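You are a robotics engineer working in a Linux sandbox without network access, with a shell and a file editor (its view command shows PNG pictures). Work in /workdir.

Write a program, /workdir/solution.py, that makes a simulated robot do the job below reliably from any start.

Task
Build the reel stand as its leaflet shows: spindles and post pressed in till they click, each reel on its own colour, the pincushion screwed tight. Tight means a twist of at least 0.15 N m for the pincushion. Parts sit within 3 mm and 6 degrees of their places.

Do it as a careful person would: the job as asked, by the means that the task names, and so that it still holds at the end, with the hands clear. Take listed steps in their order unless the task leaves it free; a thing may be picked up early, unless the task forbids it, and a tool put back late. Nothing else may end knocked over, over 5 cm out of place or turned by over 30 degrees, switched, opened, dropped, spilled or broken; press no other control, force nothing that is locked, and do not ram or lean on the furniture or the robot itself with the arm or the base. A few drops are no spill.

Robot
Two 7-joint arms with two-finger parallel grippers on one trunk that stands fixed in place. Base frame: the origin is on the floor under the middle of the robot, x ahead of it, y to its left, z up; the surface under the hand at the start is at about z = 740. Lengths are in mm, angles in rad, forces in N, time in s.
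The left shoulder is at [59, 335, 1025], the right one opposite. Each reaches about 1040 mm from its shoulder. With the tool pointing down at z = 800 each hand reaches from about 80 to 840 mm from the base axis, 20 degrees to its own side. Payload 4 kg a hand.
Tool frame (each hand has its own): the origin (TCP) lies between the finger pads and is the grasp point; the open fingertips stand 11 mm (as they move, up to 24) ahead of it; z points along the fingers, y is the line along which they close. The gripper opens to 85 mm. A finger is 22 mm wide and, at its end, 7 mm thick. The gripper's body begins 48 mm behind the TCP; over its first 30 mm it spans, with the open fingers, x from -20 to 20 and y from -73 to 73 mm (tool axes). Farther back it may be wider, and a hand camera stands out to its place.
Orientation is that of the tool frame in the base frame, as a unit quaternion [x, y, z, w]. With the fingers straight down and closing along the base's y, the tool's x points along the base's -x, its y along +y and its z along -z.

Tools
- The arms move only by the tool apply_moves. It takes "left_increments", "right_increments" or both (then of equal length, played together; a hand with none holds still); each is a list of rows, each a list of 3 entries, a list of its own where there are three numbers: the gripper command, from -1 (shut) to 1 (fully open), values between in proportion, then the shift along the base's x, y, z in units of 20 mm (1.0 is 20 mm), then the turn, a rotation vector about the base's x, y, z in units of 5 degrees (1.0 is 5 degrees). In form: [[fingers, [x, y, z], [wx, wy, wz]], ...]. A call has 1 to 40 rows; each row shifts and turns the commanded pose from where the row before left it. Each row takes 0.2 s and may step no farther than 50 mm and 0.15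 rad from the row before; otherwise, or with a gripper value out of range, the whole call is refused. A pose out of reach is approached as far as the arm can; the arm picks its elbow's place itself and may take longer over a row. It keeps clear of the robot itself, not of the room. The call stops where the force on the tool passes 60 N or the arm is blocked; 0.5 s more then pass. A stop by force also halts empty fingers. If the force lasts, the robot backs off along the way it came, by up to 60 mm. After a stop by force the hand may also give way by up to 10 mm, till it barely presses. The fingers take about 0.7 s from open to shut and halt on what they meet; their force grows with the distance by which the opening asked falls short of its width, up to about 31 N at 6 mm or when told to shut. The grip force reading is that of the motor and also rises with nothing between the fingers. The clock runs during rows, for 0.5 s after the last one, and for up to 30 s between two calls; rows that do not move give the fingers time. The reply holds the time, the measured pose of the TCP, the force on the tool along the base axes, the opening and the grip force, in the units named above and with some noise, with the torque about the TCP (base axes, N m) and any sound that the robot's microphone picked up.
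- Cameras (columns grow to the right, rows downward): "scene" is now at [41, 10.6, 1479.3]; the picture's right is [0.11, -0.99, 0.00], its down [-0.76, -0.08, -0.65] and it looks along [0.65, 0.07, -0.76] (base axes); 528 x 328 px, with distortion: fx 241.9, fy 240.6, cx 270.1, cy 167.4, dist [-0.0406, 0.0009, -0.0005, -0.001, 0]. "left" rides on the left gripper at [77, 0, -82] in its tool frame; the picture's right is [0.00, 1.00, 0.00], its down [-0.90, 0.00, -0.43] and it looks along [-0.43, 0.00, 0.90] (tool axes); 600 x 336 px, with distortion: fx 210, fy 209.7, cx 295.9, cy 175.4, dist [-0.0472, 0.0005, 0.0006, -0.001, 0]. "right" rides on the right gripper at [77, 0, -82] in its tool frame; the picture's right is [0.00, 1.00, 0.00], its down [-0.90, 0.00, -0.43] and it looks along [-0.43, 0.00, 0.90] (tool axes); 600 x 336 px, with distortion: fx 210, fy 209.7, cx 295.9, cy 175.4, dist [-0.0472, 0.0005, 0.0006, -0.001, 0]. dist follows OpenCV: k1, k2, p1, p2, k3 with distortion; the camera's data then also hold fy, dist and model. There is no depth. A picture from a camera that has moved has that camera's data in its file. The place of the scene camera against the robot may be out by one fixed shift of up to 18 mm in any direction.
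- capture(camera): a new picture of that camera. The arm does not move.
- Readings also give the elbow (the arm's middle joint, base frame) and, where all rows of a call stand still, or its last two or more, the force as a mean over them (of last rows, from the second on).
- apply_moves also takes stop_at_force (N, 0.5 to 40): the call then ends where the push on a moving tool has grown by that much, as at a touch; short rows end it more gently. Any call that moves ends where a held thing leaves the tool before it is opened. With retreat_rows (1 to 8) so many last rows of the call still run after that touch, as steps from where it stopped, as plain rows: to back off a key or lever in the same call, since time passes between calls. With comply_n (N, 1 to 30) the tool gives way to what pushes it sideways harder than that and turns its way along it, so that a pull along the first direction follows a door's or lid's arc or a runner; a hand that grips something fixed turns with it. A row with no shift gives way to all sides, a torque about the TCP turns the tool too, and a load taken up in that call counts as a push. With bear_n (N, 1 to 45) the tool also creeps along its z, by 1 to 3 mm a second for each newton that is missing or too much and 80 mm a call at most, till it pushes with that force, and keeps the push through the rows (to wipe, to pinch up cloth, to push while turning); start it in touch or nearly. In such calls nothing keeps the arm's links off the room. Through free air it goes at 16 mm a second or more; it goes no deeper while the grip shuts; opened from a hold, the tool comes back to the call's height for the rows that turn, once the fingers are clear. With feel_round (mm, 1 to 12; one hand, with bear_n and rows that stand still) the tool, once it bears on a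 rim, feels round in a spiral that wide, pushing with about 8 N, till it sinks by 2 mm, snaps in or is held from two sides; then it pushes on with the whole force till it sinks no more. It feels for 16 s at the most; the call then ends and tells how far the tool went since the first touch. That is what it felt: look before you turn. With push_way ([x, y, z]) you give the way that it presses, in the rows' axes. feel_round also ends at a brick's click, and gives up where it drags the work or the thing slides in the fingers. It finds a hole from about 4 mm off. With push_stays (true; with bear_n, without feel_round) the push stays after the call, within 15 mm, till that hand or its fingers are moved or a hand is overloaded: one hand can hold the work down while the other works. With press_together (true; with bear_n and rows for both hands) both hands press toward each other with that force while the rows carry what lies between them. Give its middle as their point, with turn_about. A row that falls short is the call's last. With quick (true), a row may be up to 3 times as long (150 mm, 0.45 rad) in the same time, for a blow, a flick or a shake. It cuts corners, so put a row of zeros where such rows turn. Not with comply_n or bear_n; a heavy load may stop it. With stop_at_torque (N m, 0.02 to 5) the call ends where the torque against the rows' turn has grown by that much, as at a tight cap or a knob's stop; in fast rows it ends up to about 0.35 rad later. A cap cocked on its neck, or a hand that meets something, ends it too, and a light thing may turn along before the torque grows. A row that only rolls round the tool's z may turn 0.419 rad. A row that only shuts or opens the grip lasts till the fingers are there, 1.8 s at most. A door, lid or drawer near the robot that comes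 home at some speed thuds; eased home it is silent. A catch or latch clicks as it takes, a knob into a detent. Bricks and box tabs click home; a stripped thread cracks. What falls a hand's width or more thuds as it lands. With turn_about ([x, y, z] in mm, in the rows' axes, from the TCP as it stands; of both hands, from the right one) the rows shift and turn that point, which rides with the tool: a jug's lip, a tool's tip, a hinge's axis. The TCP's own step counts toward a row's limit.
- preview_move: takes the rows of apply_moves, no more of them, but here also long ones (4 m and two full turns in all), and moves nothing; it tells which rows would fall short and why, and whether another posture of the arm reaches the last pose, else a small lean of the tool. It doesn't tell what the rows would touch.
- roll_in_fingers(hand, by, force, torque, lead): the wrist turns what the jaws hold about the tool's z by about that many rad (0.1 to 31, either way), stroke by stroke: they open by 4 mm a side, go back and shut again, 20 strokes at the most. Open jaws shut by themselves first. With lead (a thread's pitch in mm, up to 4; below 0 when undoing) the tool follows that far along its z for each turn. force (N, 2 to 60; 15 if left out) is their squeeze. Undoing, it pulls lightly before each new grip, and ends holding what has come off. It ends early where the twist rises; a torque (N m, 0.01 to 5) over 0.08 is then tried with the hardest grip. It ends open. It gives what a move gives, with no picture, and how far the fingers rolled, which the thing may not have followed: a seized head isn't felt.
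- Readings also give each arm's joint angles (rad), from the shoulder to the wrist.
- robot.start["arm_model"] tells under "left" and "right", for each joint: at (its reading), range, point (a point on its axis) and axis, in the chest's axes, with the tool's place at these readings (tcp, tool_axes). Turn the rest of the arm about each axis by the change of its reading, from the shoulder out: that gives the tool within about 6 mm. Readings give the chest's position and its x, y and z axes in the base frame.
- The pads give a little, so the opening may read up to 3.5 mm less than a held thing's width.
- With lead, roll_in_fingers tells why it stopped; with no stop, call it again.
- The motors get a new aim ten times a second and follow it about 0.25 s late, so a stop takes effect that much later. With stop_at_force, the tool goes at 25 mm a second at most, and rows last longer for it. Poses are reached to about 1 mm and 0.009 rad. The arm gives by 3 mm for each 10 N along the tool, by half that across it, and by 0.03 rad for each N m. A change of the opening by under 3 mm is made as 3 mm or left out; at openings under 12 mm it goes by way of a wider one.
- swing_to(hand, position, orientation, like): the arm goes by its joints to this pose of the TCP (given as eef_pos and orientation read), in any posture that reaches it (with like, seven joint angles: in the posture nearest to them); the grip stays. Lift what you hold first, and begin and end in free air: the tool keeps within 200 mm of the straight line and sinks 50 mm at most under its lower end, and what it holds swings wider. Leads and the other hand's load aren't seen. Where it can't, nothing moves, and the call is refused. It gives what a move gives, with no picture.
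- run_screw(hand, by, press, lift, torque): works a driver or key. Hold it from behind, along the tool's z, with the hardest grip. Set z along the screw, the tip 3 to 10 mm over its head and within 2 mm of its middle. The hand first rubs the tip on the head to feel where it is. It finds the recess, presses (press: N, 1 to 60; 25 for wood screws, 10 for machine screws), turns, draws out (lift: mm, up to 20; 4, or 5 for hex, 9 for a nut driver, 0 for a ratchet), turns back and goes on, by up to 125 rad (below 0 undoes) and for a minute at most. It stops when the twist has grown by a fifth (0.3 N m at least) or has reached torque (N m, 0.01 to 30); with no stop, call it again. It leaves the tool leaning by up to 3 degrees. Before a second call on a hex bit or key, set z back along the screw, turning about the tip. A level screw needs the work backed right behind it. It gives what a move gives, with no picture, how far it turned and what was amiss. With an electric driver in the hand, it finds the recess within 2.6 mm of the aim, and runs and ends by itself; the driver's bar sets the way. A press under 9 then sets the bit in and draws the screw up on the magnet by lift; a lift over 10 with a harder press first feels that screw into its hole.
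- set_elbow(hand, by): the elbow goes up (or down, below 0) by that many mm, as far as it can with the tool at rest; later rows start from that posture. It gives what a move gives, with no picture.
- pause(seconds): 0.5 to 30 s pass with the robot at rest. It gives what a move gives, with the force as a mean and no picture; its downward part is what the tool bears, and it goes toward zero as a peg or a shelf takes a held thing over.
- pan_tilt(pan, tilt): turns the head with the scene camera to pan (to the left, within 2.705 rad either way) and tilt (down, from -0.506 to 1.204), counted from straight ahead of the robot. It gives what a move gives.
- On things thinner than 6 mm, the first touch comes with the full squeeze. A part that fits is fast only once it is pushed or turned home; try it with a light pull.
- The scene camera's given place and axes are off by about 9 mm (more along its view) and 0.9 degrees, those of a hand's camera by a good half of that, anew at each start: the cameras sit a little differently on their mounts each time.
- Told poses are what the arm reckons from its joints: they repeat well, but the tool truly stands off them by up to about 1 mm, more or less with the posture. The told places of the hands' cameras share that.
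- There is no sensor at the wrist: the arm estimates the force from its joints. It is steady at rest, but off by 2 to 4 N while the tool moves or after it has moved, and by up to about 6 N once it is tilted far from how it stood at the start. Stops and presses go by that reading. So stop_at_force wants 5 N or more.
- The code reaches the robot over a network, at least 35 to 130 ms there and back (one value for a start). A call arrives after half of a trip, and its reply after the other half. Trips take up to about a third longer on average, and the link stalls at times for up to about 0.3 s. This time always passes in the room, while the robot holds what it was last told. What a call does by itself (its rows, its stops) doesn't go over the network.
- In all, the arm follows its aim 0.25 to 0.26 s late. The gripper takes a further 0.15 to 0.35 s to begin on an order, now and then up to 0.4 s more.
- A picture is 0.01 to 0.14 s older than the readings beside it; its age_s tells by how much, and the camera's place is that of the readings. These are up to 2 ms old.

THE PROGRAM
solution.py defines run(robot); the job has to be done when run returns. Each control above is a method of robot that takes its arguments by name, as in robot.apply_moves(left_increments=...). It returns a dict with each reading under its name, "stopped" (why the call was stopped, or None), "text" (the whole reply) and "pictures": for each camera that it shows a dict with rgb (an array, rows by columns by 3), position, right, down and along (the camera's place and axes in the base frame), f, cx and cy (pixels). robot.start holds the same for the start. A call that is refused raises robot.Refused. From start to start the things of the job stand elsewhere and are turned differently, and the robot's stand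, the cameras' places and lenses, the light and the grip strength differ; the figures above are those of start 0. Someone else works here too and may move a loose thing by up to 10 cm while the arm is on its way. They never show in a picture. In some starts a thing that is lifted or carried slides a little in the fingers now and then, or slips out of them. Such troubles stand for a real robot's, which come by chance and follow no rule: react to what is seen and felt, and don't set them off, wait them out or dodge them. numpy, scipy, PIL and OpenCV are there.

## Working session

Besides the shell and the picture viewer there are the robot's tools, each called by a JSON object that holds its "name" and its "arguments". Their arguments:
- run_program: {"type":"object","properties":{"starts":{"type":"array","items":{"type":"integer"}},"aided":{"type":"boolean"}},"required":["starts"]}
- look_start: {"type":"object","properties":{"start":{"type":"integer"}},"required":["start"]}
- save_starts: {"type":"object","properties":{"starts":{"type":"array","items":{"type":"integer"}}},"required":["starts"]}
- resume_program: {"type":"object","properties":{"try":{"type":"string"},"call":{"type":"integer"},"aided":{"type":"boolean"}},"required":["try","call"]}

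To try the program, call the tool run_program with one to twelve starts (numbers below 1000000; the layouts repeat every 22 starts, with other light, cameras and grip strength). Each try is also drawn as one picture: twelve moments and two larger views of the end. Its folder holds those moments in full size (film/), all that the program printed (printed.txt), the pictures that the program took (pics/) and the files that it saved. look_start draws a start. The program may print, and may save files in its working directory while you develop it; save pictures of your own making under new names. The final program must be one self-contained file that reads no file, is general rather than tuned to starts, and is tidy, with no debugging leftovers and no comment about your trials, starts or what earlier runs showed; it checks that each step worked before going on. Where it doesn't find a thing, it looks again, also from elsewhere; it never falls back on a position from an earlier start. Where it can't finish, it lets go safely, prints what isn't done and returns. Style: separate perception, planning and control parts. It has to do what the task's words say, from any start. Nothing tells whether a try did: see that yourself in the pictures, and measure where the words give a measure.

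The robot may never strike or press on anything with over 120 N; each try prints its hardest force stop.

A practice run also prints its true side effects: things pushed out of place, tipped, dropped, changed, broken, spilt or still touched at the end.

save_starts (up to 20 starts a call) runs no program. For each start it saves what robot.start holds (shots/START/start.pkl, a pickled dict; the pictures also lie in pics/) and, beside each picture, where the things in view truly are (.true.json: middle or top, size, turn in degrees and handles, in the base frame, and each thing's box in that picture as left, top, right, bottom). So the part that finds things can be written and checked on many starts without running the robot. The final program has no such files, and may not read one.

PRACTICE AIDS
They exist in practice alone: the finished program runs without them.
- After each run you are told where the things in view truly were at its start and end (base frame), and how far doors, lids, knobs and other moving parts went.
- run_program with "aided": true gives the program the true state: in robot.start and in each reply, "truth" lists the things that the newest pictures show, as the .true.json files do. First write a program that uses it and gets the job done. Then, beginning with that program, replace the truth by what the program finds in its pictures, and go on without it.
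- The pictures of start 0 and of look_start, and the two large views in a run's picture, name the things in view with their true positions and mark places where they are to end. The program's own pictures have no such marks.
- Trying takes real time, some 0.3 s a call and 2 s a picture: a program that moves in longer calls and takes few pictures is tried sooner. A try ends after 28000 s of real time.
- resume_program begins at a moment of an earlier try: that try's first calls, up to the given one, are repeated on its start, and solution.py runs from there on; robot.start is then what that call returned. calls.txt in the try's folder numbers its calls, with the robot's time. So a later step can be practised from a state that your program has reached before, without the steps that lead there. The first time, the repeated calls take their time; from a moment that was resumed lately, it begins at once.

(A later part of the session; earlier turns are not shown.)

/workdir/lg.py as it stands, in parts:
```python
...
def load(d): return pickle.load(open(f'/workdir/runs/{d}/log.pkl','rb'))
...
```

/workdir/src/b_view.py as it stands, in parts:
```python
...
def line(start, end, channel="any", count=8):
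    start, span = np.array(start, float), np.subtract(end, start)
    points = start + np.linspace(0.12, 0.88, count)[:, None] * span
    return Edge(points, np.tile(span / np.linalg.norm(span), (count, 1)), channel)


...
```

{"name": "run_program", "arguments": {"starts": [3310,3311,3312,3313,3314,3315,3316,3317,3318,3319,3320,3321]}}

```text
start 3310: the program ran to its end; ended at 989 s after 682 calls; force stops 0; side effects: none; picture: runs/044_start3310/film.png
truly, at the start (base frame, mm): reel stand base middle [638.0, -46.0, 758.0], turned -86.0 degrees; red cotton reel middle [568.0, 412.0, 763.0], turned -68.0 degrees; orange cotton reel middle [539.0, 296.0, 763.0], turned -13.0 degrees; yellow cotton reel middle [778.0, 262.0, 763.0], turned -109.0 degrees; green cotton reel middle [709.0, 124.0, 763.0], turned -78.0 degrees; blue cotton reel middle [592.0, 117.0, 763.0], turned 175.0 degrees; purple cotton reel middle [776.0, 112.0, 763.0], turned -101.0 degrees; bobbin disc middle [622.0, -287.0, 752.0], turned 178.0 degrees; bobbin middle [777.0, -396.0, 746.0], turned 56.0 degrees; bobbin middle [716.0, -353.0, 746.0], turned 151.0 degrees; bobbin middle [639.0, -370.0, 746.0], turned 59.0 degrees; bobbin middle [710.0, -249.0, 746.0], turned -97.0 degrees; spindle middle [601.0, 346.0, 783.0], turned -91.0 degrees; spindle middle [641.0, 345.0, 783.0], turned -91.0 degrees; spindle middle [681.0, 344.0, 783.0], turned -91.0 degrees; spindle middle [721.0, 343.0, 783.0], turned -91.0 degrees
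truly, at the end (base frame, mm): reel stand base middle [641.0, -45.0, 758.0], turned -87.0 degrees; red cotton reel middle [572.0, -10.0, 785.0], turned -111.0 degrees; orange cotton reel middle [637.0, 33.0, 785.0], turned -29.0 degrees; yellow cotton reel middle [706.0, -3.0, 785.0], turned -133.0 degrees; green cotton reel middle [711.0, -80.0, 785.0], turned -95.0 degrees; blue cotton reel middle [646.0, -124.0, 785.0], turned 157.0 degrees; purple cotton reel middle [576.0, -88.0, 785.0], turned -124.0 degrees; bobbin disc middle [641.0, -45.0, 869.0], turned -177.0 degrees; bobbin middle [604.0, -47.0, 871.0], turned 88.0 degrees; bobbin middle [640.0, -8.0, 871.0], turned -138.0 degrees; bobbin middle [678.0, -43.0, 871.0], turned 88.0 degrees; bobbin middle [642.0, -82.0, 871.0], turned -42.0 degrees; spindle middle [711.0, -80.0, 786.0], turned -127.0 degrees; spindle middle [706.0, -2.0, 786.0], turned -123.0 degrees; spindle middle [645.0, -123.0, 786.0], turned -131.0 degrees; spindle middle [637.0, 33.0, 786.0], turned -122.0 degrees
277 pressed on post True
678 tight 2170.0 [-0.03  0.02  0.4   0.18  0.57] 0.15

start 3311: the program ran to its end; ended at 991 s after 682 calls; force stops 0; side effects: none; picture: runs/044_start3311/film.png
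truly, at the start (base frame, mm): reel stand base middle [717.0, 83.0, 758.0], turned 180.0 degrees; red cotton reel middle [723.0, 371.0, 763.0], turned -155.0 degrees; orange cotton reel middle [533.0, 356.0, 763.0], turned 16.0 degrees; yellow cotton reel middle [601.0, 249.0, 763.0], turned -82.0 degrees; green cotton reel middle [568.0, 148.0, 763.0], turned 157.0 degrees; blue cotton reel middle [794.0, 513.0, 763.0], turned -129.0 degrees; purple cotton reel middle [702.0, 276.0, 763.0], turned -164.0 degrees; bobbin disc middle [634.0, -214.0, 752.0], turned 92.0 degrees; bobbin middle [588.0, -56.0, 746.0], turned 169.0 degrees; bobbin middle [822.0, -161.0, 746.0], turned 10.0 degrees; bobbin middle [632.0, -54.0, 746.0], turned 119.0 degrees; bobbin middle [778.0, -172.0, 746.0], turned -48.0 degrees; spindle middle [595.0, 450.0, 783.0], turned -90.0 degrees; spindle middle [635.0, 450.0, 783.0], turned -90.0 degrees; spindle middle [675.0, 450.0, 783.0], turned -90.0 degrees; spindle middle [715.0, 450.0, 783.0], turned -90.0 degrees
truly, at the end (base frame, mm): reel stand base middle [719.0, 85.0, 758.0], turned 178.0 degrees; red cotton reel middle [761.0, 151.0, 785.0], turned -176.0 degrees; orange cotton reel middle [797.0, 82.0, 785.0], turned -6.0 degrees; yellow cotton reel middle [756.0, 16.0, 785.0], turned -99.0 degrees; green cotton reel middle [677.0, 19.0, 785.0], turned 149.0 degrees; blue cotton reel middle [642.0, 88.0, 785.0], turned -178.0 degrees; purple cotton reel middle [683.0, 154.0, 785.0], turned -178.0 degrees; bobbin disc middle [720.0, 85.0, 869.0], turned 87.0 degrees; bobbin middle [757.0, 84.0, 871.0], turned -178.0 degrees; bobbin middle [682.0, 87.0, 871.0], turned 21.0 degrees; bobbin middle [722.0, 123.0, 871.0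], turned 83.0 degrees; bobbin middle [717.0, 48.0, 871.0], turned -3.0 degrees; spindle middle [797.0, 82.0, 786.0], turned -124.0 degrees; spindle middle [761.0, 151.0, 786.0], turned -118.0 degrees; spindle middle [756.0, 16.0, 786.0], turned -129.0 degrees; spindle middle [678.0, 19.0, 786.0], turned -129.0 degrees
129 spindle 0.81 [-0.   0.2 -8. ]
131 gauged -14.3
679 tight 2142.0 [-0.01  0.    0.13  0.21  0.56] 0.24

start 3312: the program ran to its end; ended at 940 s after 675 calls; force stops 0; side effects: none; picture: runs/044_start3312/film.png
truly, at the start (base frame, mm): reel stand base middle [713.0, -68.0, 758.0], turned -95.0 degrees; red cotton reel middle [637.0, 88.0, 763.0], turned -99.0 degrees; orange cotton reel middle [559.0, 4.0, 763.0], turned 135.0 degrees; yellow cotton reel middle [763.0, 370.0, 763.0], turned 58.0 degrees; green cotton reel middle [622.0, 236.0, 763.0], turned 60.0 degrees; blue cotton reel middle [593.0, 169.0, 763.0], turned -29.0 degrees; purple cotton reel middle [738.0, 115.0, 763.0], turned -14.0 degrees; bobbin disc middle [679.0, -274.0, 752.0], turned -22.0 degrees; bobbin middle [550.0, -266.0, 746.0], turned 107.0 degrees; bobbin middle [683.0, -417.0, 746.0], turned 122.0 degrees; bobbin middle [816.0, -327.0, 746.0], turned -160.0 degrees; bobbin middle [569.0, -351.0, 746.0], turned -55.0 degrees; spindle middle [595.0, 300.0, 783.0], turned -90.0 degrees; spindle middle [635.0, 300.0, 783.0], turned -90.0 degrees; spindle middle [675.0, 300.0, 783.0], turned -90.0 degrees; spindle middle [715.0, 300.0, 783.0], turned -90.0 degrees
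truly, at the end (base frame, mm): reel stand base middle [714.0, -66.0, 758.0], turned -97.0 degrees; red cotton reel middle [653.0, -19.0, 785.0], turned -108.0 degrees; orange cotton reel middle [724.0, 10.0, 785.0], turned 140.0 degrees; yellow cotton reel middle [787.0, -36.0, 785.0], turned 27.0 degrees; green cotton reel middle [776.0, -113.0, 785.0], turned 45.0 degrees; blue cotton reel middle [705.0, -143.0, 785.0], turned -51.0 degrees; purple cotton reel middle [643.0, -96.0, 785.0], turned -34.0 degrees; bobbin disc middle [715.0, -66.0, 869.0], turned -7.0 degrees; bobbin middle [752.0, -70.0, 871.0], turned 109.0 degrees; bobbin middle [710.0, -103.0, 871.0], turned -172.0 degrees; bobbin middle [678.0, -62.0, 871.0], turned -140.0 degrees; bobbin middle [720.0, -29.0, 871.0], turned 11.0 degrees; spindle middle [786.0, -35.0, 786.0], turned -113.0 degrees; spindle middle [777.0, -113.0, 786.0], turned -119.0 degrees; spindle middle [724.0, 11.0, 786.0], turned -114.0 degrees; spindle middle [705.0, -144.0, 786.0], turned -125.0 degrees
672 tight 2156.0 [-0.01 -0.01 -0.15  0.3   0.64] 0.13

start 3313: the program ran to its end; ended at 1345 s after 903 calls; force stops 0; side effects: none; picture: runs/044_start3313/film.png
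truly, at the start (base frame, mm): reel stand base middle [701.0, 84.0, 758.0], turned -89.0 degrees; red cotton reel middle [587.0, 291.0, 763.0], turned -6.0 degrees; orange cotton reel middle [582.0, -89.0, 763.0], turned -25.0 degrees; yellow cotton reel middle [734.0, 307.0, 763.0], turned -62.0 degrees; green cotton reel middle [709.0, 231.0, 763.0], turned -176.0 degrees; blue cotton reel middle [666.0, 291.0, 763.0], turned -110.0 degrees; purple cotton reel middle [803.0, 241.0, 763.0], turned -113.0 degrees; bobbin disc middle [606.0, -228.0, 752.0], turned -69.0 degrees; bobbin middle [678.0, -106.0, 746.0], turned -44.0 degrees; bobbin middle [576.0, -325.0, 746.0], turned -164.0 degrees; bobbin middle [692.0, -54.0, 746.0], turned 94.0 degrees; bobbin middle [766.0, -186.0, 746.0], turned -154.0 degrees; spindle middle [557.0, 444.0, 783.0], turned -97.0 degrees; spindle middle [597.0, 439.0, 783.0], turned -97.0 degrees; spindle middle [636.0, 434.0, 783.0], turned -97.0 degrees; spindle middle [676.0, 430.0, 783.0], turned -97.0 degrees
truly, at the end (base frame, mm): reel stand base middle [710.0, 96.0, 758.0], turned -108.0 degrees; red cotton reel middle [659.0, 154.0, 785.0], turned -40.0 degrees; orange cotton reel middle [734.0, 169.0, 785.0], turned -10.0 degrees; yellow cotton reel middle [786.0, 111.0, 785.0], turned -97.0 degrees; green cotton reel middle [763.0, 37.0, 785.0], turned 135.0 degrees; blue cotton reel middle [687.0, 22.0, 785.0], turned -7.0 degrees; purple cotton reel middle [634.0, 80.0, 785.0], turned -151.0 degrees; bobbin disc middle [710.0, 96.0, 869.0], turned -108.0 degrees; bobbin middle [722.0, 132.0, 871.0], turned -80.0 degrees; bobbin middle [746.0, 84.0, 871.0], turned -161.0 degrees; bobbin middle [698.0, 60.0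, 871.0], turned 100.0 degrees; bobbin middle [675.0, 108.0, 871.0], turned -149.0 degrees; spindle middle [762.0, 38.0, 786.0], turned -150.0 degrees; spindle middle [786.0, 112.0, 786.0], turned -144.0 degrees; spindle middle [686.0, 22.0, 786.0], turned -153.0 degrees; spindle middle [734.0, 170.0, 786.0], turned -140.0 degrees
Looking again: the reel has left the fingers
  at 147
fallen 0.79 []
175 inspect reel [581. 172. 758.] 0.79
175 right reel [581. 172. 758.] left 0.1 lean -54 36 to [568. 205. 740.] 0
192 set down reel (0, 0) 1.6
Looking again: the reel has left the fingers
  at 247
Looking again: the reel has left the fingers
  at 294
fallen 0.62 []
321 inspect reel [662.  -4. 778.] 0.62
321 right reel [662.  -4. 778.] left 0.1 lean -30 36 to [733. 325. 740.] 0
343 set down reel (0, 0) 0.6
Looking again: the bobbin has left the fingers
  at 473
522 bobbin 0.78 [-1.3 -0.4 -2.4]
Looking again: the fingers missed the cushion
  at 872
899 tight 2310.0 [ 0.23 -0.07  0.16  0.44  0.21] 0.18

start 3314: the program ran to its end; ended at 956 s after 695 calls; force stops 0; side effects: none; picture: runs/044_start3314/film.png
truly, at the start (base frame, mm): reel stand base middle [684.0, 26.0, 758.0], turned 174.0 degrees; red cotton reel middle [580.0, 187.0, 763.0], turned 131.0 degrees; orange cotton reel middle [712.0, 198.0, 763.0], turned -77.0 degrees; yellow cotton reel middle [718.0, 286.0, 763.0], turned 56.0 degrees; green cotton reel middle [655.0, 199.0, 763.0], turned -174.0 degrees; blue cotton reel middle [733.0, 408.0, 763.0], turned 7.0 degrees; purple cotton reel middle [628.0, 285.0, 763.0], turned -92.0 degrees; bobbin disc middle [634.0, -254.0, 752.0], turned 94.0 degrees; bobbin middle [838.0, -311.0, 746.0], turned 162.0 degrees;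 bobbin middle [839.0, -398.0, 746.0], turned 96.0 degrees; bobbin middle [647.0, -407.0, 746.0], turned 86.0 degrees; bobbin middle [597.0, -163.0, 746.0], turned 92.0 degrees; spindle middle [595.0, 350.0, 783.0], turned -90.0 degrees; spindle middle [635.0, 350.0, 783.0], turned -90.0 degrees; spindle middle [675.0, 350.0, 783.0], turned -90.0 degrees; spindle middle [715.0, 350.0, 783.0], turned -90.0 degrees
truly, at the end (base frame, mm): reel stand base middle [685.0, 28.0, 758.0], turned 173.0 degrees; red cotton reel middle [732.0, 90.0, 785.0], turned 124.0 degrees; orange cotton reel middle [763.0, 18.0, 785.0], turned -91.0 degrees; yellow cotton reel middle [716.0, -44.0, 785.0], turned 30.0 degrees; green cotton reel middle [638.0, -35.0, 785.0], turned 165.0 degrees; blue cotton reel middle [607.0, 38.0, 785.0], turned -71.0 degrees; purple cotton reel middle [654.0, 100.0, 785.0], turned -111.0 degrees; bobbin disc middle [685.0, 28.0, 869.0], turned 81.0 degrees; bobbin middle [679.0, -10.0, 871.0], turned -153.0 degrees; bobbin middle [648.0, 34.0, 871.0], turned 132.0 degrees; bobbin middle [691.0, 65.0, 871.0], turned 164.0 degrees; bobbin middle [722.0, 22.0, 871.0], turned 78.0 degrees; spindle middle [762.0, 18.0, 786.0], turned -117.0 degrees; spindle middle [732.0, 90.0, 786.0], turned -127.0 degrees; spindle middle [715.0, -44.0, 786.0], turned -123.0 degrees; spindle middle [638.0, -34.0, 786.0], turned -140.0 degrees
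Looking again: the spindle has left the fingers
  at 92
692 tight 2170.0 [-0.07  0.02  0.24  0.34  0.35] 0.2

start 3315: the program ran to its end; ended at 1081 s after 741 calls; force stops 0; side effects: none; picture: runs/044_start3315/film.png
truly, at the start (base frame, mm): reel stand base middle [687.0, -16.0, 758.0], turned -94.0 degrees; red cotton reel middle [775.0, 260.0, 763.0], turned -171.0 degrees; orange cotton reel middle [521.0, 18.0, 763.0], turned 59.0 degrees; yellow cotton reel middle [591.0, 404.0, 763.0], turned -141.0 degrees; green cotton reel middle [597.0, 160.0, 763.0], turned 26.0 degrees; blue cotton reel middle [728.0, 199.0, 763.0], turned 4.0 degrees; purple cotton reel middle [793.0, 187.0, 763.0], turned -115.0 degrees; bobbin disc middle [677.0, -224.0, 752.0], turned -163.0 degrees; bobbin middle [795.0, -335.0, 746.0], turned 9.0 degrees; bobbin middle [720.0, -339.0, 746.0], turned -70.0 degrees; bobbin middle [644.0, -352.0, 746.0], turned 2.0 degrees; bobbin middle [711.0, -392.0, 746.0], turned 94.0 degrees; spindle middle [577.0, 321.0, 783.0], turned -90.0 degrees; spindle middle [617.0, 321.0, 783.0], turned -90.0 degrees; spindle middle [657.0, 320.0, 783.0], turned -90.0 degrees; spindle middle [697.0, 320.0, 783.0], turned -90.0 degrees
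truly, at the end (base frame, mm): reel stand base middle [689.0, -15.0, 758.0], turned -93.0 degrees; red cotton reel middle [624.0, 28.0, 785.0], turned -163.0 degrees; orange cotton reel middle [694.0, 63.0, 785.0], turned 71.0 degrees; yellow cotton reel middle [759.0, 20.0, 785.0], turned -173.0 degrees; green cotton reel middle [754.0, -57.0, 785.0], turned 14.0 degrees; blue cotton reel middle [685.0, -92.0, 785.0], turned -19.0 degrees; purple cotton reel middle [620.0, -50.0, 785.0], turned -139.0 degrees; bobbin disc middle [689.0, -15.0, 869.0], turned 177.0 degrees; bobbin middle [652.0, -13.0, 871.0], turned 28.0 degrees; bobbin middle [688.0, -52.0, 871.0], turned -17.0 degrees; bobbin middle [727.0, -17.0, 871.0], turned 20.0 degrees; bobbin middle [692.0, 23.0, 871.0], turned 173.0 degrees; spindle middle [759.0, 20.0, 786.0], turned -109.0 degrees; spindle middle [694.0, 63.0, 786.0], turned -98.0 degrees; spindle middle [754.0, -58.0, 786.0], turned -119.0 degrees; spindle middle [685.0, -93.0, 786.0], turned -124.0 degrees
Looking again: the spindle has left the fingers
  at 57
207 reel 0.83 [ 0.4  0.2 -5.1]
262 reel 0.90 [  1.6   0.9 -18.4]
Looking again: the post has left the fingers
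  at 298
391 bobbin 0.53 [-0.5 -1.8 -3.2]
737 tight 2142.0 [0.07 0.   0.18 0.2  0.53] 0.15

start 3316: the program ran to its end; ended at 945 s after 675 calls; force stops 0; side effects: none; picture: runs/044_start3316/film.png
truly, at the start (base frame, mm): reel stand base middle [711.0, -46.0, 758.0], turned -87.0 degrees; red cotton reel middle [775.0, 215.0, 763.0], turned -59.0 degrees; orange cotton reel middle [555.0, -54.0, 763.0], turned 76.0 degrees; yellow cotton reel middle [639.0, 112.0, 763.0], turned 8.0 degrees; green cotton reel middle [633.0, 183.0, 763.0], turned 58.0 degrees; blue cotton reel middle [566.0, 187.0, 763.0], turned 64.0 degrees; purple cotton reel middle [772.0, 128.0, 763.0], turned -141.0 degrees; bobbin disc middle [660.0, -313.0, 752.0], turned -117.0 degrees; bobbin middle [558.0, -206.0, 746.0], turned -124.0 degrees; bobbin middle [697.0, -424.0, 746.0], turned -42.0 degrees; bobbin middle [762.0, -354.0, 746.0], turned -84.0 degrees; bobbin middle [771.0, -423.0, 746.0], turned -163.0 degrees; spindle middle [586.0, 338.0, 783.0], turned -99.0 degrees; spindle middle [626.0, 332.0, 783.0], turned -99.0 degrees; spindle middle [665.0, 325.0, 783.0], turned -99.0 degrees; spindle middle [705.0, 319.0, 783.0], turned -99.0 degrees
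truly, at the end (base frame, mm): reel stand base middle [714.0, -45.0, 758.0], turned -87.0 degrees; red cotton reel middle [644.0, -10.0, 785.0], turned -79.0 degrees; orange cotton reel middle [710.0, 33.0, 785.0], turned 75.0 degrees; yellow cotton reel middle [779.0, -2.0, 785.0], turned 3.0 degrees; green cotton reel middle [784.0, -81.0, 785.0], turned 44.0 degrees; blue cotton reel middle [718.0, -123.0, 785.0], turned 45.0 degrees; purple cotton reel middle [648.0, -87.0, 785.0], turned -161.0 degrees; bobbin disc middle [714.0, -45.0, 869.0], turned -87.0 degrees; bobbin middle [751.0, -43.0, 871.0], turned -115.0 degrees; bobbin middle [716.0, -83.0, 871.0], turned 36.0 degrees; bobbin middle [712.0, -8.0, 871.0], turned -36.0 degrees; bobbin middle [677.0, -47.0, 871.0], turned -132.0 degrees; spindle middle [783.0, -80.0, 786.0], turned -130.0 degrees; spindle middle [779.0, -2.0, 786.0], turned -126.0 degrees; spindle middle [718.0, -123.0, 786.0], turned -135.0 degrees; spindle middle [710.0, 33.0, 786.0], turned -126.0 degrees
273 pressed on post True
304 bobbin 0.81 [-2.  -0.1 -2.5]
323 bobbin 0.47 [ 0.9 -0.3 -0.4]
672 tight 2156.0 [-0.02 -0.06  0.26  0.28  0.62] 0.24

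start 3317: the program ran to its end; ended at 1023 s after 712 calls; force stops 0; side effects: none; picture: runs/044_start3317/film.png
truly, at the start (base frame, mm): reel stand base middle [689.0, -23.0, 758.0], turned 172.0 degrees; red cotton reel middle [608.0, 175.0, 763.0], turned -52.0 degrees; orange cotton reel middle [778.0, 236.0, 763.0], turned 77.0 degrees; yellow cotton reel middle [530.0, 191.0, 763.0], turned 97.0 degrees; green cotton reel middle [743.0, 420.0, 763.0], turned -174.0 degrees; blue cotton reel middle [643.0, 289.0, 763.0], turned -9.0 degrees; purple cotton reel middle [708.0, 159.0, 763.0], turned -152.0 degrees; bobbin disc middle [567.0, -249.0, 752.0], turned 127.0 degrees; bobbin middle [803.0, -299.0, 746.0], turned 120.0 degrees; bobbin middle [724.0, -360.0, 746.0], turned 89.0 degrees; bobbin middle [688.0, -268.0, 746.0], turned 82.0 degrees; spindle middle [602.0, 362.0, 783.0], turned -89.0 degrees; spindle middle [642.0, 362.0, 783.0], turned -89.0 degrees; spindle middle [682.0, 363.0, 783.0], turned -89.0 degrees; spindle middle [722.0, 363.0, 783.0], turned -89.0 degrees; spindle middle [762.0, 364.0, 783.0], turned -89.0 degrees
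truly, at the end (base frame, mm): reel stand base middle [689.0, -20.0, 758.0], turned 172.0 degrees; red cotton reel middle [738.0, 41.0, 785.0], turned -60.0 degrees; orange cotton reel middle [767.0, -31.0, 785.0], turned 57.0 degrees; yellow cotton reel middle [719.0, -92.0, 785.0], turned 79.0 degrees; green cotton reel middle [641.0, -81.0, 785.0], turned 103.0 degrees; blue cotton reel middle [612.0, -9.0, 785.0], turned -47.0 degrees; purple cotton reel middle [660.0, 52.0, 785.0], turned -162.0 degrees; bobbin disc middle [689.0, -20.0, 869.0], turned 82.0 degrees; bobbin middle [652.0, -15.0, 871.0], turned 131.0 degrees; bobbin middle [695.0, 17.0, 871.0], turned 151.0 degrees; bobbin middle [727.0, -26.0, 871.0], turned 90.0 degrees; bobbin middle [684.0, -57.0, 871.0], turned -112.0 degrees; spindle middle [766.0, -31.0, 786.0], turned -120.0 degrees; spindle middle [737.0, 41.0, 786.0], turned -116.0 degrees; spindle middle [718.0, -92.0, 786.0], turned -126.0 degrees; spindle middle [660.0, 53.0, 786.0], turned -118.0 degrees
264 post 0.38 [-0.2 -0.9 -0.2]
Looking again: the right arm was stopped: stopped in row 2 (right hand): the arm was blocked; the commanded pose is now the measured one
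  at 268
273 set down post (0, 0) 11.9
343 bobbin 0.83 [-2.1 -0.5 -1.5]
708 tight 2156.0 [ 0.04 -0.01  0.05  0.4   0.64] 0.22

start 3318: the program ran to its end; ended at 920 s after 661 calls; force stops 0; side effects: none; picture: runs/044_start3318/film.png
truly, at the start (base frame, mm): reel stand base middle [627.0, -54.0, 758.0], turned 91.0 degrees; red cotton reel middle [697.0, 138.0, 763.0], turned 133.0 degrees; orange cotton reel middle [553.0, 135.0, 763.0], turned 83.0 degrees; yellow cotton reel middle [554.0, 280.0, 763.0], turned 92.0 degrees; green cotton reel middle [788.0, 138.0, 763.0], turned -36.0 degrees; blue cotton reel middle [754.0, 220.0, 763.0], turned 0.0 degrees; purple cotton reel middle [728.0, 297.0, 763.0], turned -72.0 degrees; bobbin disc middle [655.0, -245.0, 752.0], turned -111.0 degrees; bobbin middle [704.0, -376.0, 746.0], turned -56.0 degrees; bobbin middle [773.0, -372.0, 746.0], turned 103.0 degrees; bobbin middle [559.0, -399.0, 746.0], turned -59.0 degrees; bobbin middle [606.0, -360.0, 746.0], turned -108.0 degrees; spindle middle [556.0, 373.0, 783.0], turned -86.0 degrees; spindle middle [596.0, 376.0, 783.0], turned -86.0 degrees; spindle middle [636.0, 379.0, 783.0], turned -86.0 degrees; spindle middle [676.0, 381.0, 783.0], turned -86.0 degrees
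truly, at the end (base frame, mm): reel stand base middle [631.0, -53.0, 758.0], turned 90.0 degrees; red cotton reel middle [699.0, -91.0, 785.0], turned 117.0 degrees; orange cotton reel middle [633.0, -131.0, 785.0], turned 66.0 degrees; yellow cotton reel middle [563.0, -92.0, 785.0], turned 59.0 degrees; green cotton reel middle [564.0, -14.0, 785.0], turned -55.0 degrees; blue cotton reel middle [630.0, 26.0, 785.0], turned -19.0 degrees; purple cotton reel middle [698.0, -13.0, 785.0], turned -99.0 degrees; bobbin disc middle [631.0, -53.0, 869.0], turned -88.0 degrees; bobbin middle [630.0, -15.0, 871.0], turned 19.0 degrees; bobbin middle [594.0, -54.0, 871.0], turned 135.0 degrees; bobbin middle [669.0, -51.0, 871.0], turned -24.0 degrees; bobbin middle [632.0, -90.0, 871.0], turned -41.0 degrees; spindle middle [699.0, -91.0, 786.0], turned -124.0 degrees; spindle middle [698.0, -13.0, 786.0], turned -120.0 degrees; spindle middle [632.0, -131.0, 786.0], turned -130.0 degrees; spindle middle [631.0, 25.0, 786.0], turned -120.0 degrees
657 tight 2156.0 [-0.17 -0.13 -0.08  0.24  0.55] 0.24

start 3319: the program ran to its end; ended at 969 s after 699 calls; force stops 0; side effects: none; picture: runs/044_start3319/film.png
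truly, at the start (base frame, mm): reel stand base middle [729.0, -118.0, 758.0], turned -93.0 degrees; red cotton reel middle [579.0, 318.0, 763.0], turned -129.0 degrees; orange cotton reel middle [602.0, 74.0, 763.0], turned -4.0 degrees; yellow cotton reel middle [697.0, 28.0, 763.0], turned -174.0 degrees; green cotton reel middle [699.0, 136.0, 763.0], turned -86.0 degrees; blue cotton reel middle [784.0, 311.0, 763.0], turned -58.0 degrees; purple cotton reel middle [571.0, -65.0, 763.0], turned -81.0 degrees; bobbin disc middle [568.0, -377.0, 752.0], turned 111.0 degrees; bobbin middle [746.0, -260.0, 746.0], turned -179.0 degrees; bobbin middle [554.0, -281.0, 746.0], turned 10.0 degrees; bobbin middle [668.0, -272.0, 746.0], turned -12.0 degrees; bobbin middle [791.0, -354.0, 746.0], turned -112.0 degrees; spindle middle [573.0, 243.0, 783.0], turned -88.0 degrees; spindle middle [613.0, 244.0, 783.0], turned -88.0 degrees; spindle middle [653.0, 246.0, 783.0], turned -88.0 degrees; spindle middle [693.0, 247.0, 783.0], turned -88.0 degrees
truly, at the end (base frame, mm): reel stand base middle [730.0, -117.0, 758.0], turned -93.0 degrees; red cotton reel middle [665.0, -74.0, 785.0], turned -162.0 degrees; orange cotton reel middle [735.0, -40.0, 785.0], turned -8.0 degrees; yellow cotton reel middle [799.0, -83.0, 785.0], turned -176.0 degrees; green cotton reel middle [795.0, -160.0, 785.0], turned -109.0 degrees; blue cotton reel middle [726.0, -195.0, 785.0], turned -135.0 degrees; purple cotton reel middle [660.0, -153.0, 785.0], turned -90.0 degrees; bobbin disc middle [730.0, -117.0, 869.0], turned 86.0 degrees; bobbin middle [727.0, -155.0, 871.0], turned -170.0 degrees; bobbin middle [767.0, -119.0, 871.0], turned 21.0 degrees; bobbin middle [732.0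, -79.0, 871.0], turned 52.0 degrees; bobbin middle [692.0, -115.0, 871.0], turned -90.0 degrees; spindle middle [800.0, -83.0, 786.0], turned -108.0 degrees; spindle middle [795.0, -160.0, 786.0], turned -113.0 degrees; spindle middle [735.0, -40.0, 786.0], turned -109.0 degrees; spindle middle [725.0, -195.0, 786.0], turned -119.0 degrees
Looking again: the reel isn't where it was
  at 141
191 reel 0.83 [ 1.  -0.5 -2.6]
328 bobbin 0.82 [-1.8  0.  -3.4]
402 cushion 0.92 [-1.6  0.9 -2.3]
696 tight 2142.0 [ 0.    0.02 -0.11  0.35  0.39] 0.1

start 3320: the program ran to its end; ended at 1024 s after 749 calls; force stops 0; side effects: none; picture: runs/044_start3320/film.png
truly, at the start (base frame, mm): reel stand base middle [719.0, 61.0, 758.0], turned -85.0 degrees; red cotton reel middle [747.0, 271.0, 763.0], turned -88.0 degrees; orange cotton reel middle [562.0, 204.0, 763.0], turned -110.0 degrees; yellow cotton reel middle [803.0, 461.0, 763.0], turned -174.0 degrees; green cotton reel middle [568.0, 61.0, 763.0], turned -7.0 degrees; blue cotton reel middle [650.0, 312.0, 763.0], turned -146.0 degrees; purple cotton reel middle [580.0, 280.0, 763.0], turned -113.0 degrees; bobbin disc middle [721.0, -270.0, 752.0], turned 87.0 degrees; bobbin middle [626.0, -336.0, 746.0], turned -156.0 degrees; bobbin middle [738.0, -353.0, 746.0], turned -165.0 degrees; bobbin middle [617.0, -151.0, 746.0], turned 5.0 degrees; bobbin middle [566.0, -140.0, 746.0], turned -92.0 degrees; spindle middle [595.0, 400.0, 783.0], turned -90.0 degrees; spindle middle [635.0, 400.0, 783.0], turned -90.0 degrees; spindle middle [675.0, 400.0, 783.0], turned -90.0 degrees; spindle middle [715.0, 400.0, 783.0], turned -90.0 degrees
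truly, at the end (base frame, mm): reel stand base middle [735.0, 70.0, 758.0], turned -94.0 degrees; red cotton reel middle [671.0, 113.0, 785.0], turned -113.0 degrees; orange cotton reel middle [741.0, 147.0, 785.0], turned -121.0 degrees; yellow cotton reel middle [806.0, 104.0, 785.0], turned 119.0 degrees; green cotton reel middle [801.0, 27.0, 785.0], turned -16.0 degrees; blue cotton reel middle [731.0, -8.0, 785.0], turned 179.0 degrees; purple cotton reel middle [666.0, 35.0, 785.0], turned -143.0 degrees; bobbin disc middle [735.0, 70.0, 869.0], turned 85.0 degrees; bobbin middle [739.0, 108.0, 871.0], turned -93.0 degrees; bobbin middle [698.0, 73.0, 871.0], turned -141.0 degrees; bobbin middle [732.0, 32.0, 871.0], turned 44.0 degrees; bobbin middle [773.0, 67.0, 871.0], turned -103.0 degrees; spindle middle [800.0, 26.0, 786.0], turned -133.0 degrees; spindle middle [806.0, 104.0, 786.0], turned -127.0 degrees; spindle middle [730.0, -8.0, 786.0], turned -135.0 degrees; spindle middle [741.0, 147.0, 786.0], turned -126.0 degrees
Looking again: the reel has left the fingers
  at 155
414 cushion 0.96 [-0.6 -0.9 -3.7]
Looking again: the cushion has left the fingers
  at 720
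745 tight 2254.0 [-0.03  0.12  0.01  0.39  0.41] 0.21

start 3321: the program ran to its end; ended at 956 s after 678 calls; force stops 0; side effects: none; picture: runs/044_start3321/film.png
truly, at the start (base frame, mm): reel stand base middle [704.0, -13.0, 758.0], turned -89.0 degrees; red cotton reel middle [806.0, 360.0, 763.0], turned -126.0 degrees; orange cotton reel middle [548.0, -62.0, 763.0], turned 128.0 degrees; yellow cotton reel middle [766.0, 224.0, 763.0], turned -138.0 degrees; green cotton reel middle [715.0, 138.0, 763.0], turned -18.0 degrees; blue cotton reel middle [622.0, 190.0, 763.0], turned 85.0 degrees; purple cotton reel middle [782.0, 148.0, 763.0], turned -74.0 degrees; bobbin disc middle [653.0, -260.0, 752.0], turned -95.0 degrees; bobbin middle [611.0, -354.0, 746.0], turned 134.0 degrees; bobbin middle [547.0, -122.0, 746.0], turned -103.0 degrees; bobbin middle [594.0, -451.0, 746.0], turned -31.0 degrees; bobbin middle [695.0, -466.0, 746.0], turned -6.0 degrees; spindle middle [595.0, 300.0, 783.0], turned -90.0 degrees; spindle middle [635.0, 300.0, 783.0], turned -90.0 degrees; spindle middle [675.0, 300.0, 783.0], turned -90.0 degrees; spindle middle [715.0, 300.0, 783.0], turned -90.0 degrees
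truly, at the end (base frame, mm): reel stand base middle [704.0, -14.0, 758.0], turned -89.0 degrees; red cotton reel middle [635.0, 24.0, 785.0], turned 171.0 degrees; orange cotton reel middle [701.0, 65.0, 785.0], turned 132.0 degrees; yellow cotton reel middle [771.0, 26.0, 785.0], turned -154.0 degrees; green cotton reel middle [772.0, -52.0, 785.0], turned -30.0 degrees; blue cotton reel middle [705.0, -92.0, 785.0], turned 68.0 degrees; purple cotton reel middle [637.0, -55.0, 785.0], turned -94.0 degrees; bobbin disc middle [704.0, -13.0, 869.0], turned -89.0 degrees; bobbin middle [704.0, 25.0, 871.0], turned -156.0 degrees; bobbin middle [741.0, -13.0, 871.0], turned -102.0 degrees; bobbin middle [705.0, -51.0, 871.0], turned 46.0 degrees; bobbin middle [666.0, -14.0, 871.0], turned 35.0 degrees; spindle middle [772.0, -51.0, 786.0], turned -113.0 degrees; spindle middle [770.0, 27.0, 786.0], turned -104.0 degrees; spindle middle [705.0, -92.0, 786.0], turned -120.0 degrees; spindle middle [702.0, 64.0, 786.0], turned -109.0 degrees
362 bobbin 0.80 [-2.  -0.7 -3.1]
675 tight 2170.0 [-0.08  0.08  0.21  0.22  0.67] 0.18
```

```bash
cd /workdir && cat > lt.py <<'E'
import sys,lg
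L=lg.load(sys.argv[1])
for i in range(int(sys.argv[2]),min(int(sys.argv[3]),len(L))):
    n,kw,r,w=L[i]
    s=lg.line(i,L[i]); 
    if n!='capture' and 'refused' not in r:
        side='left' if 'left_increments' in kw or kw.get('hand')=='left' else 'right'
        s=s.rsplit(' ',1)[0]+f" T{r[side+'_torque'][2]:.2f} "+w.split('>')[-2][:10]
    print(s[:110])
E
python lt.py 044_start3313 826 903; echo; python lt.py 044_start3320 700 749
```

```text
826 t1244 r 1  p700.3,78.1,911.3 y75 F-1.5,1.0,0.6 w43.9   T-0.01 set_openin
827 t1245 r 2  p700.4,78.2,911.2 y75 F-5.2,-3.0,8.7 w43.9   T-0.01 tighten
828 t1246 r 2  p697.2,79.6,911.0 y61 F-7.4,-4.5,9.0 w43.9   T0.10 tighten
829 t1247 r 2  p694.4,82.0,910.8 y47 F-7.2,-3.1,8.9 w43.9   T0.07 tighten
830 t1248 r 2  p692.9,84.9,911.2 y33 F-10.6,-1.7,9.7 w43.9   T-0.01 tighten
831 t1249 r 2  p691.1,88.9,910.7 y20 F-9.9,-1.3,9.2 w43.9   T0.29 tighten
832 t1250 r 2  p690.4,92.0,910.6 y6 F-9.4,2.7,7.3 w43.9   T0.03 tighten
833 t1251 r 2  p690.2,95.5,910.4 y-8 F-9.2,2.6,8.2 w43.9   T0.27 tighten
834 t1252 r 1  p690.0,95.7,910.3 y-8 F-2.7,-1.7,1.1 w43.9   T0.12 ease
835 t1253 r 1  p689.9,95.7,910.2 y-8 F-2.3,-1.6,0.1 w54.1   T0.13 set_openin
836 t1256 r 12  p700.4,79.2,911.7 y75 F0.1,0.1,1.5 w54.1   T-0.04 tighten
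837 t1258 r 1  p700.6,79.0,911.3 y75 F0.6,0.3,1.9 w43.2   T0.08 set_openin
838 t1259 r 2  p700.7,79.3,911.2 y76 F-3.9,-2.8,11.0 w43.2   T0.11 tighten
839 t1260 r 2  p697.3,80.5,911.0 y62 F-6.1,-3.7,9.6 w43.2   T0.21 tighten
840 t1261 r 2  p694.4,82.8,910.9 y48 F-8.0,-2.4,9.7 w43.2   T0.13 tighten
841 t1262 r 2  p692.3,87.1,910.6 y33 F-7.8,0.6,10.6 w43.2   T0.25 tighten
842 t1263 r 2  p691.1,90.2,910.8 y19 F-9.3,2.0,10.2 w43.2   T0.11 tighten
843 t1264 r 2  p690.2,93.7,910.5 y6 F-9.3,3.2,9.2 w43.2   T0.27 tighten
844 t1265 r 2  p690.8,97.1,910.3 y-8 F-8.7,5.6,9.4 w43.2   T0.25 tighten
845 t1266 r 1  p690.5,97.5,910.2 y-9 F-2.7,-0.7,0.0 w43.2   T0.16 ease
846 t1267 r 1  p690.4,97.4,910.1 y-8 F-1.9,-1.3,-0.7 w53.6   T0.15 set_openin
847 t1270 r 12  p701.0,78.8,910.2 y75 F-0.5,-0.8,0.5 w53.6   T0.13 tighten
848 t1272 r 1  p700.5,78.8,910.9 y75 F-1.3,-1.0,0.0 w43.7   T0.01 set_openin
849 t1273 r 2  p700.5,78.9,910.9 y75 F-3.8,-3.4,9.7 w43.7   T0.05 tighten
850 t1274 r 2  p696.8,80.4,910.5 y62 F-8.5,-5.4,10.6 w43.7   T0.23 tighten
851 t1275 r 2  p693.8,83.1,910.9 y47 F-8.2,-1.9,9.5 w43.7   T0.19 tighten
852 t1276 r 2  p691.3,88.7,910.5 y34 F-9.5,1.7,10.2 w43.7   T0.16 tighten
853 t1277 r 2  p690.0,92.3,910.7 y20 F-10.5,2.4,10.5 w43.7   T0.22 tighten
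854 t1278 r 2  p690.1,95.7,910.8 y6 F-7.5,5.9,9.3 w43.7   T0.32 tighten
855 t1279 r 2  p690.2,99.1,911.1 y-8 F-5.3,6.9,6.8 w43.7   T0.37 tighten
856 t1280 r 1  p689.3,100.7,910.5 y-8 F-3.0,0.2,-0.5 w43.7   T0.19 ease
857 t1281 r 1  p689.9,99.4,910.4 y-8 F-1.3,-2.1,-0.7 w54.1   T0.25 set_openin
858 t1284 r 12  p701.0,78.4,911.2 y76 F-1.0,0.5,1.3 w54.1   T-0.02 tighten
859 t1286 r 1  p701.0,77.2,911.4 y75 F-1.2,-1.7,1.4 w42.1   T0.02 set_openin
860 t1287 r 2  p701.1,77.3,911.3 y75 F-5.0,-7.1,11.5 w42.1   T0.00 tighten
861 t1288 r 2  p697.0,79.5,911.5 y61 F-8.0,-6.9,11.2 w42.1   T0.12 tighten
862 t1289 r 2  p694.1,83.0,912.0 y48 F-9.9,-3.6,11.0 w42.1   T0.03 tighten
863 t1290 r 2  p691.2,87.5,912.1 y34 F-11.4,-3.3,11.6 w42.1   T0.27 tighten
864 t1291 r 2  p689.2,92.3,912.0 y20 F-10.4,-1.4,11.4 w42.1   T0.31 tighten
865 t1292 r 2  p688.2,95.4,911.8 y6 F-12.1,1.7,10.7 w42.1   T0.39 tighten
866 t1293 r 2  p696.1,94.6,909.8 y-8 F3.3,7.8,6.6 w42.1   T0.09 tighten
867 t1294 r 1  p695.8,95.3,909.7 y-9 F-2.4,-1.9,0.6 w41.2   T-0.13 ease
868 t1295 r 1  p695.7,95.7,909.6 y-9 F-0.9,0.1,0.5 w54.1   T0.09 set_openin
869 t1298 r 12  p704.4,74.3,911.0 y75 F1.7,-2.4,0.6 w54.7   T-0.16 tighten
870 t1300 r 1  p703.2,73.6,910.5 y75 F-0.7,-4.5,0.7 w39.1   T0.04 set_openin
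871 t1302 r 1  p703.8,72.5,909.9 y75 F-2.0,0.9,0.2 w53.6   T0.01 set_openin
872 t1303 r 2  p701.1,78.6,940.8 y75 F-0.6,1.7,-1.7 w53.6   T0.04 move
873 t1303 r 1  p703.4,73.4,939.4 y75 F-0.7,2.0,-1.2 w53.6   T0.00 move
874 t1305 r 2  p703.3,72.7,970.4 y75 F-0.3,0.5,-0.1 w85.1   T0.04 move
875 t1308 r 11  p609.4,-349.6,985.2 y0 F-0.8,0.0,-1.1 w85.1   T0.03 move
876 capture right look_again>sweep_views>look_from>look
877 t1309 r 3  p710.1,-320.7,984.4 y0 F-1.9,-1.1,-0.3 w85.1   T0.07 move
878 capture right look_again>sweep_views>look_from>look
879 t1311 r 5  p640.5,-160.2,985.5 y15 F-1.7,0.1,-1.4 w85.1   T0.07 move
880 capture right look_again>sweep_views>look_from>look
881 t1313 r 8  p538.8,-439.6,990.3 y0 F0.9,1.4,-1.0 w85.1   T0.14 move
882 t1314 r 1  p540.5,-439.4,990.1 y-0 F-0.6,0.9,-1.3 w85.1   T0.08 move
883 t1315 l 3  p610.0,350.3,984.3 y0 F-1.8,-0.7,0.5 w85.1   T0.36 move
884 capture left look_again>sweep_views>look_from>look
885 t1317 l 3  p710.1,319.0,984.5 y0 F-0.7,1.2,0.7 w85.1   T0.23 move
886 t1317 l 1  p709.7,319.9,985.9 y-0 F-0.9,1.4,0.8 w85.1   T0.18 move
887 capture left look_again>sweep_views>look_from>look
888 t1319 l 5  p640.8,161.0,985.2 y-15 F-2.3,0.8,-0.1 w85.1   T0.29 move
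889 t1320 l 1  p639.2,160.2,984.9 y-15 F-1.2,-0.1,-0.2 w85.1   T0.32 move
890 capture left look_again>sweep_views>look_from>look
891 t1327 l 5  p707.1,93.7,971.3 y22 F-0.5,0.7,0.4 w54.5   T0.24 move
892 t1328 l 1  p705.6,95.2,955.1 y22 F-0.7,-1.1,1.5 w54.5   T0.26 move
893 t1330 l 9 [6.0] p706.6,93.8,911.0 y22 F-0.5,-0.1,1.0 w54.5   T0.21 feel_to
894 t1332 l 1  p706.1,94.6,911.9 y22 F-1.7,1.7,3.1 w44.9   T0.24 set_openin
895 t1333 l 2  p706.2,94.8,911.7 y22 F-6.2,2.1,13.3 w44.9   T0.21 tighten
896 t1334 l 2  p706.0,95.7,911.8 y8 F-8.7,2.0,12.4 w44.9   T0.32 tighten
897 t1335 l 2  p706.2,97.0,911.6 y-6 F-8.2,2.7,13.3 w44.9   T0.60 tighten
898 t1336 l 2  p708.0,97.1,910.5 y-20 F-4.6,4.3,11.1 w43.9   T0.37 tighten
899 t1337 l 1  p708.0,97.2,910.5 y-20 F-1.9,3.2,3.5 w43.9   T0.11 ease
900 t1338 l 1  p708.8,96.6,910.1 y-20 F-1.5,1.3,1.4 w54.5   T0.06 set_openin
901 t1340 l 3  p708.2,97.1,970.1 y-20 F-2.7,0.9,-0.4 w54.5   T0.17 move
902 t1343 l 10  p540.7,439.1,990.6 y0 F-1.3,-1.3,0.6 w54.5   T0.14 move

700 t959 r 1  p705.9,73.5,907.0 y-11 F-0.1,0.6,0.9 w53.9   T-0.01 set_openin
701 t962 r 12  p717.1,55.5,909.6 y73 F-0.8,0.5,-0.3 w53.9   T0.26 tighten
702 t964 r 1  p719.1,54.6,910.0 y73 F0.6,0.6,2.4 w43.0   T-0.09 set_openin
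703 t965 r 2  p719.3,54.6,909.8 y73 F-3.0,-1.3,10.5 w43.0   T0.08 tighten
704 t966 r 2  p715.2,56.1,909.7 y59 F-3.6,-0.5,10.5 w43.0   T0.25 tighten
705 t967 r 2  p711.9,58.9,909.5 y45 F-5.6,-2.3,8.6 w43.0   T0.36 tighten
706 t968 r 2  p709.1,62.4,909.5 y31 F-7.8,-1.4,10.1 w43.0   T0.26 tighten
707 t969 r 2  p707.3,66.4,909.4 y17 F-9.7,1.2,10.3 w43.0   T0.21 tighten
708 t970 r 2  p706.5,70.5,909.2 y3 F-9.2,2.1,10.2 w43.0   T0.37 tighten
709 t971 r 2  p707.1,75.1,909.1 y-11 F-4.7,6.7,9.3 w43.0   T0.35 tighten
710 t972 r 1  p706.9,75.3,909.0 y-11 F2.5,-2.1,0.7 w43.0   T0.43 ease
711 t973 r 1  p704.7,77.2,907.9 y-11 F-0.9,-0.3,0.1 w54.2   T0.25 set_openin
712 t976 r 12  p719.2,53.3,909.8 y73 F-1.4,0.1,-0.2 w54.2   T-0.03 tighten
713 t977 r 1  p719.7,53.3,910.6 y73 F-2.5,0.6,-0.7 w43.0   T-0.09 set_openin
714 t978 r 2  p719.7,53.4,910.4 y73 F-4.5,-2.4,9.7 w43.0   T0.17 tighten
715 t979 r 2  p715.4,55.1,910.2 y59 F-8.2,-4.5,11.9 w43.0   T0.18 tighten
716 t980 r 2  p711.8,58.1,910.2 y45 F-8.9,-2.1,10.8 w43.0   T0.33 tighten
717 t981 r 2  p708.8,63.5,910.1 y32 F-11.0,-0.5,11.2 w43.0   T0.22 tighten
718 t982 r 2  p711.2,68.6,910.0 y18 F-4.6,4.0,9.6 w43.0   T0.60 tighten
719 t984 r 2  p711.6,67.5,907.9 y3 F-2.4,3.2,6.7 w39.5   T0.39 tighten
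720 t985 r 1  p711.4,67.4,907.6 y3 F0.0,0.6,0.4 w54.2   T0.30 set_openin
721 t986 r 2  p711.0,67.1,939.4 y3 F-0.7,0.3,0.4 w54.2   T-0.04 move
722 t987 r 2  p710.9,67.4,970.5 y3 F-0.7,0.2,0.1 w85.0   T0.05 move
723 t990 r 11  p609.3,-348.7,984.4 y0 F-1.3,0.7,0.3 w85.0   T0.25 move
724 t990 r 1  p610.8,-350.3,984.6 y-0 F-1.0,0.4,1.0 w85.0   T0.25 move
725 capture right look_again>sweep_views>look_from>look
726 t992 r 3  p710.4,-320.4,984.0 y-0 F-1.4,-0.1,-0.2 w85.0   T0.30 move
727 t992 r 1  p709.9,-319.2,986.5 y0 F-1.0,0.5,-0.1 w85.0   T0.11 move
728 capture right look_again>sweep_views>look_from>look
729 t994 r 5  p639.5,-160.3,985.1 y15 F0.2,0.1,-0.2 w85.0   T0.42 move
730 capture right look_again>sweep_views>look_from>look
731 t997 r 8  p540.3,-440.0,989.2 y-0 F-0.4,0.7,0.4 w85.0   T0.15 move
732 t998 l 3  p610.3,350.1,985.0 y-0 F0.9,-0.1,-2.0 w85.0   T-0.05 move
733 capture left look_again>sweep_views>look_from>look
734 t1000 l 3  p709.6,320.1,984.8 y-0 F-1.0,-2.8,-0.2 w85.0   T0.01 move
735 capture left look_again>sweep_views>look_from>look
736 t1002 l 5  p640.5,161.1,984.3 y-15 F0.0,-1.2,-0.2 w85.0   T0.00 move
737 t1004 l 1  p639.8,158.9,985.7 y-15 F0.7,-0.6,-1.5 w85.0   T-0.07 move
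738 capture left look_again>sweep_views>look_from>look
739 t1011 l 5  p730.2,69.3,971.9 y21 F0.2,-1.0,-0.2 w54.2   T-0.07 move
740 t1012 l 1  p729.1,67.2,957.8 y21 F0.7,-1.6,-0.9 w53.9   T0.13 move
741 t1014 l 10 [6.0] p730.3,68.2,912.7 y21 F1.2,-2.2,-1.2 w54.2   T0.12 feel_to
742 t1016 l 1  p730.4,67.9,912.2 y21 F2.2,-4.5,0.5 w43.8   T0.14 set_openin
743 t1017 l 2  p730.3,67.7,912.0 y21 F0.4,-3.4,8.3 w43.8   T0.08 tighten
744 t1018 l 2  p730.9,69.2,910.8 y8 F-0.1,-4.0,8.2 w43.8   T0.62 tighten
745 t1019 l 1  p730.8,69.3,910.8 y8 F1.2,-4.9,1.0 w43.8   T0.37 ease
746 t1020 l 1  p730.4,69.6,910.3 y7 F0.0,-1.1,-2.3 w53.9   T0.00 set_openin
747 t1021 l 3  p730.8,70.1,972.3 y7 F1.8,-0.7,-1.8 w53.9   T-0.03 move
748 t1024 l 11  p539.8,439.0,990.5 y-0 F1.0,-1.9,-0.5 w53.9   T0.15 move
```

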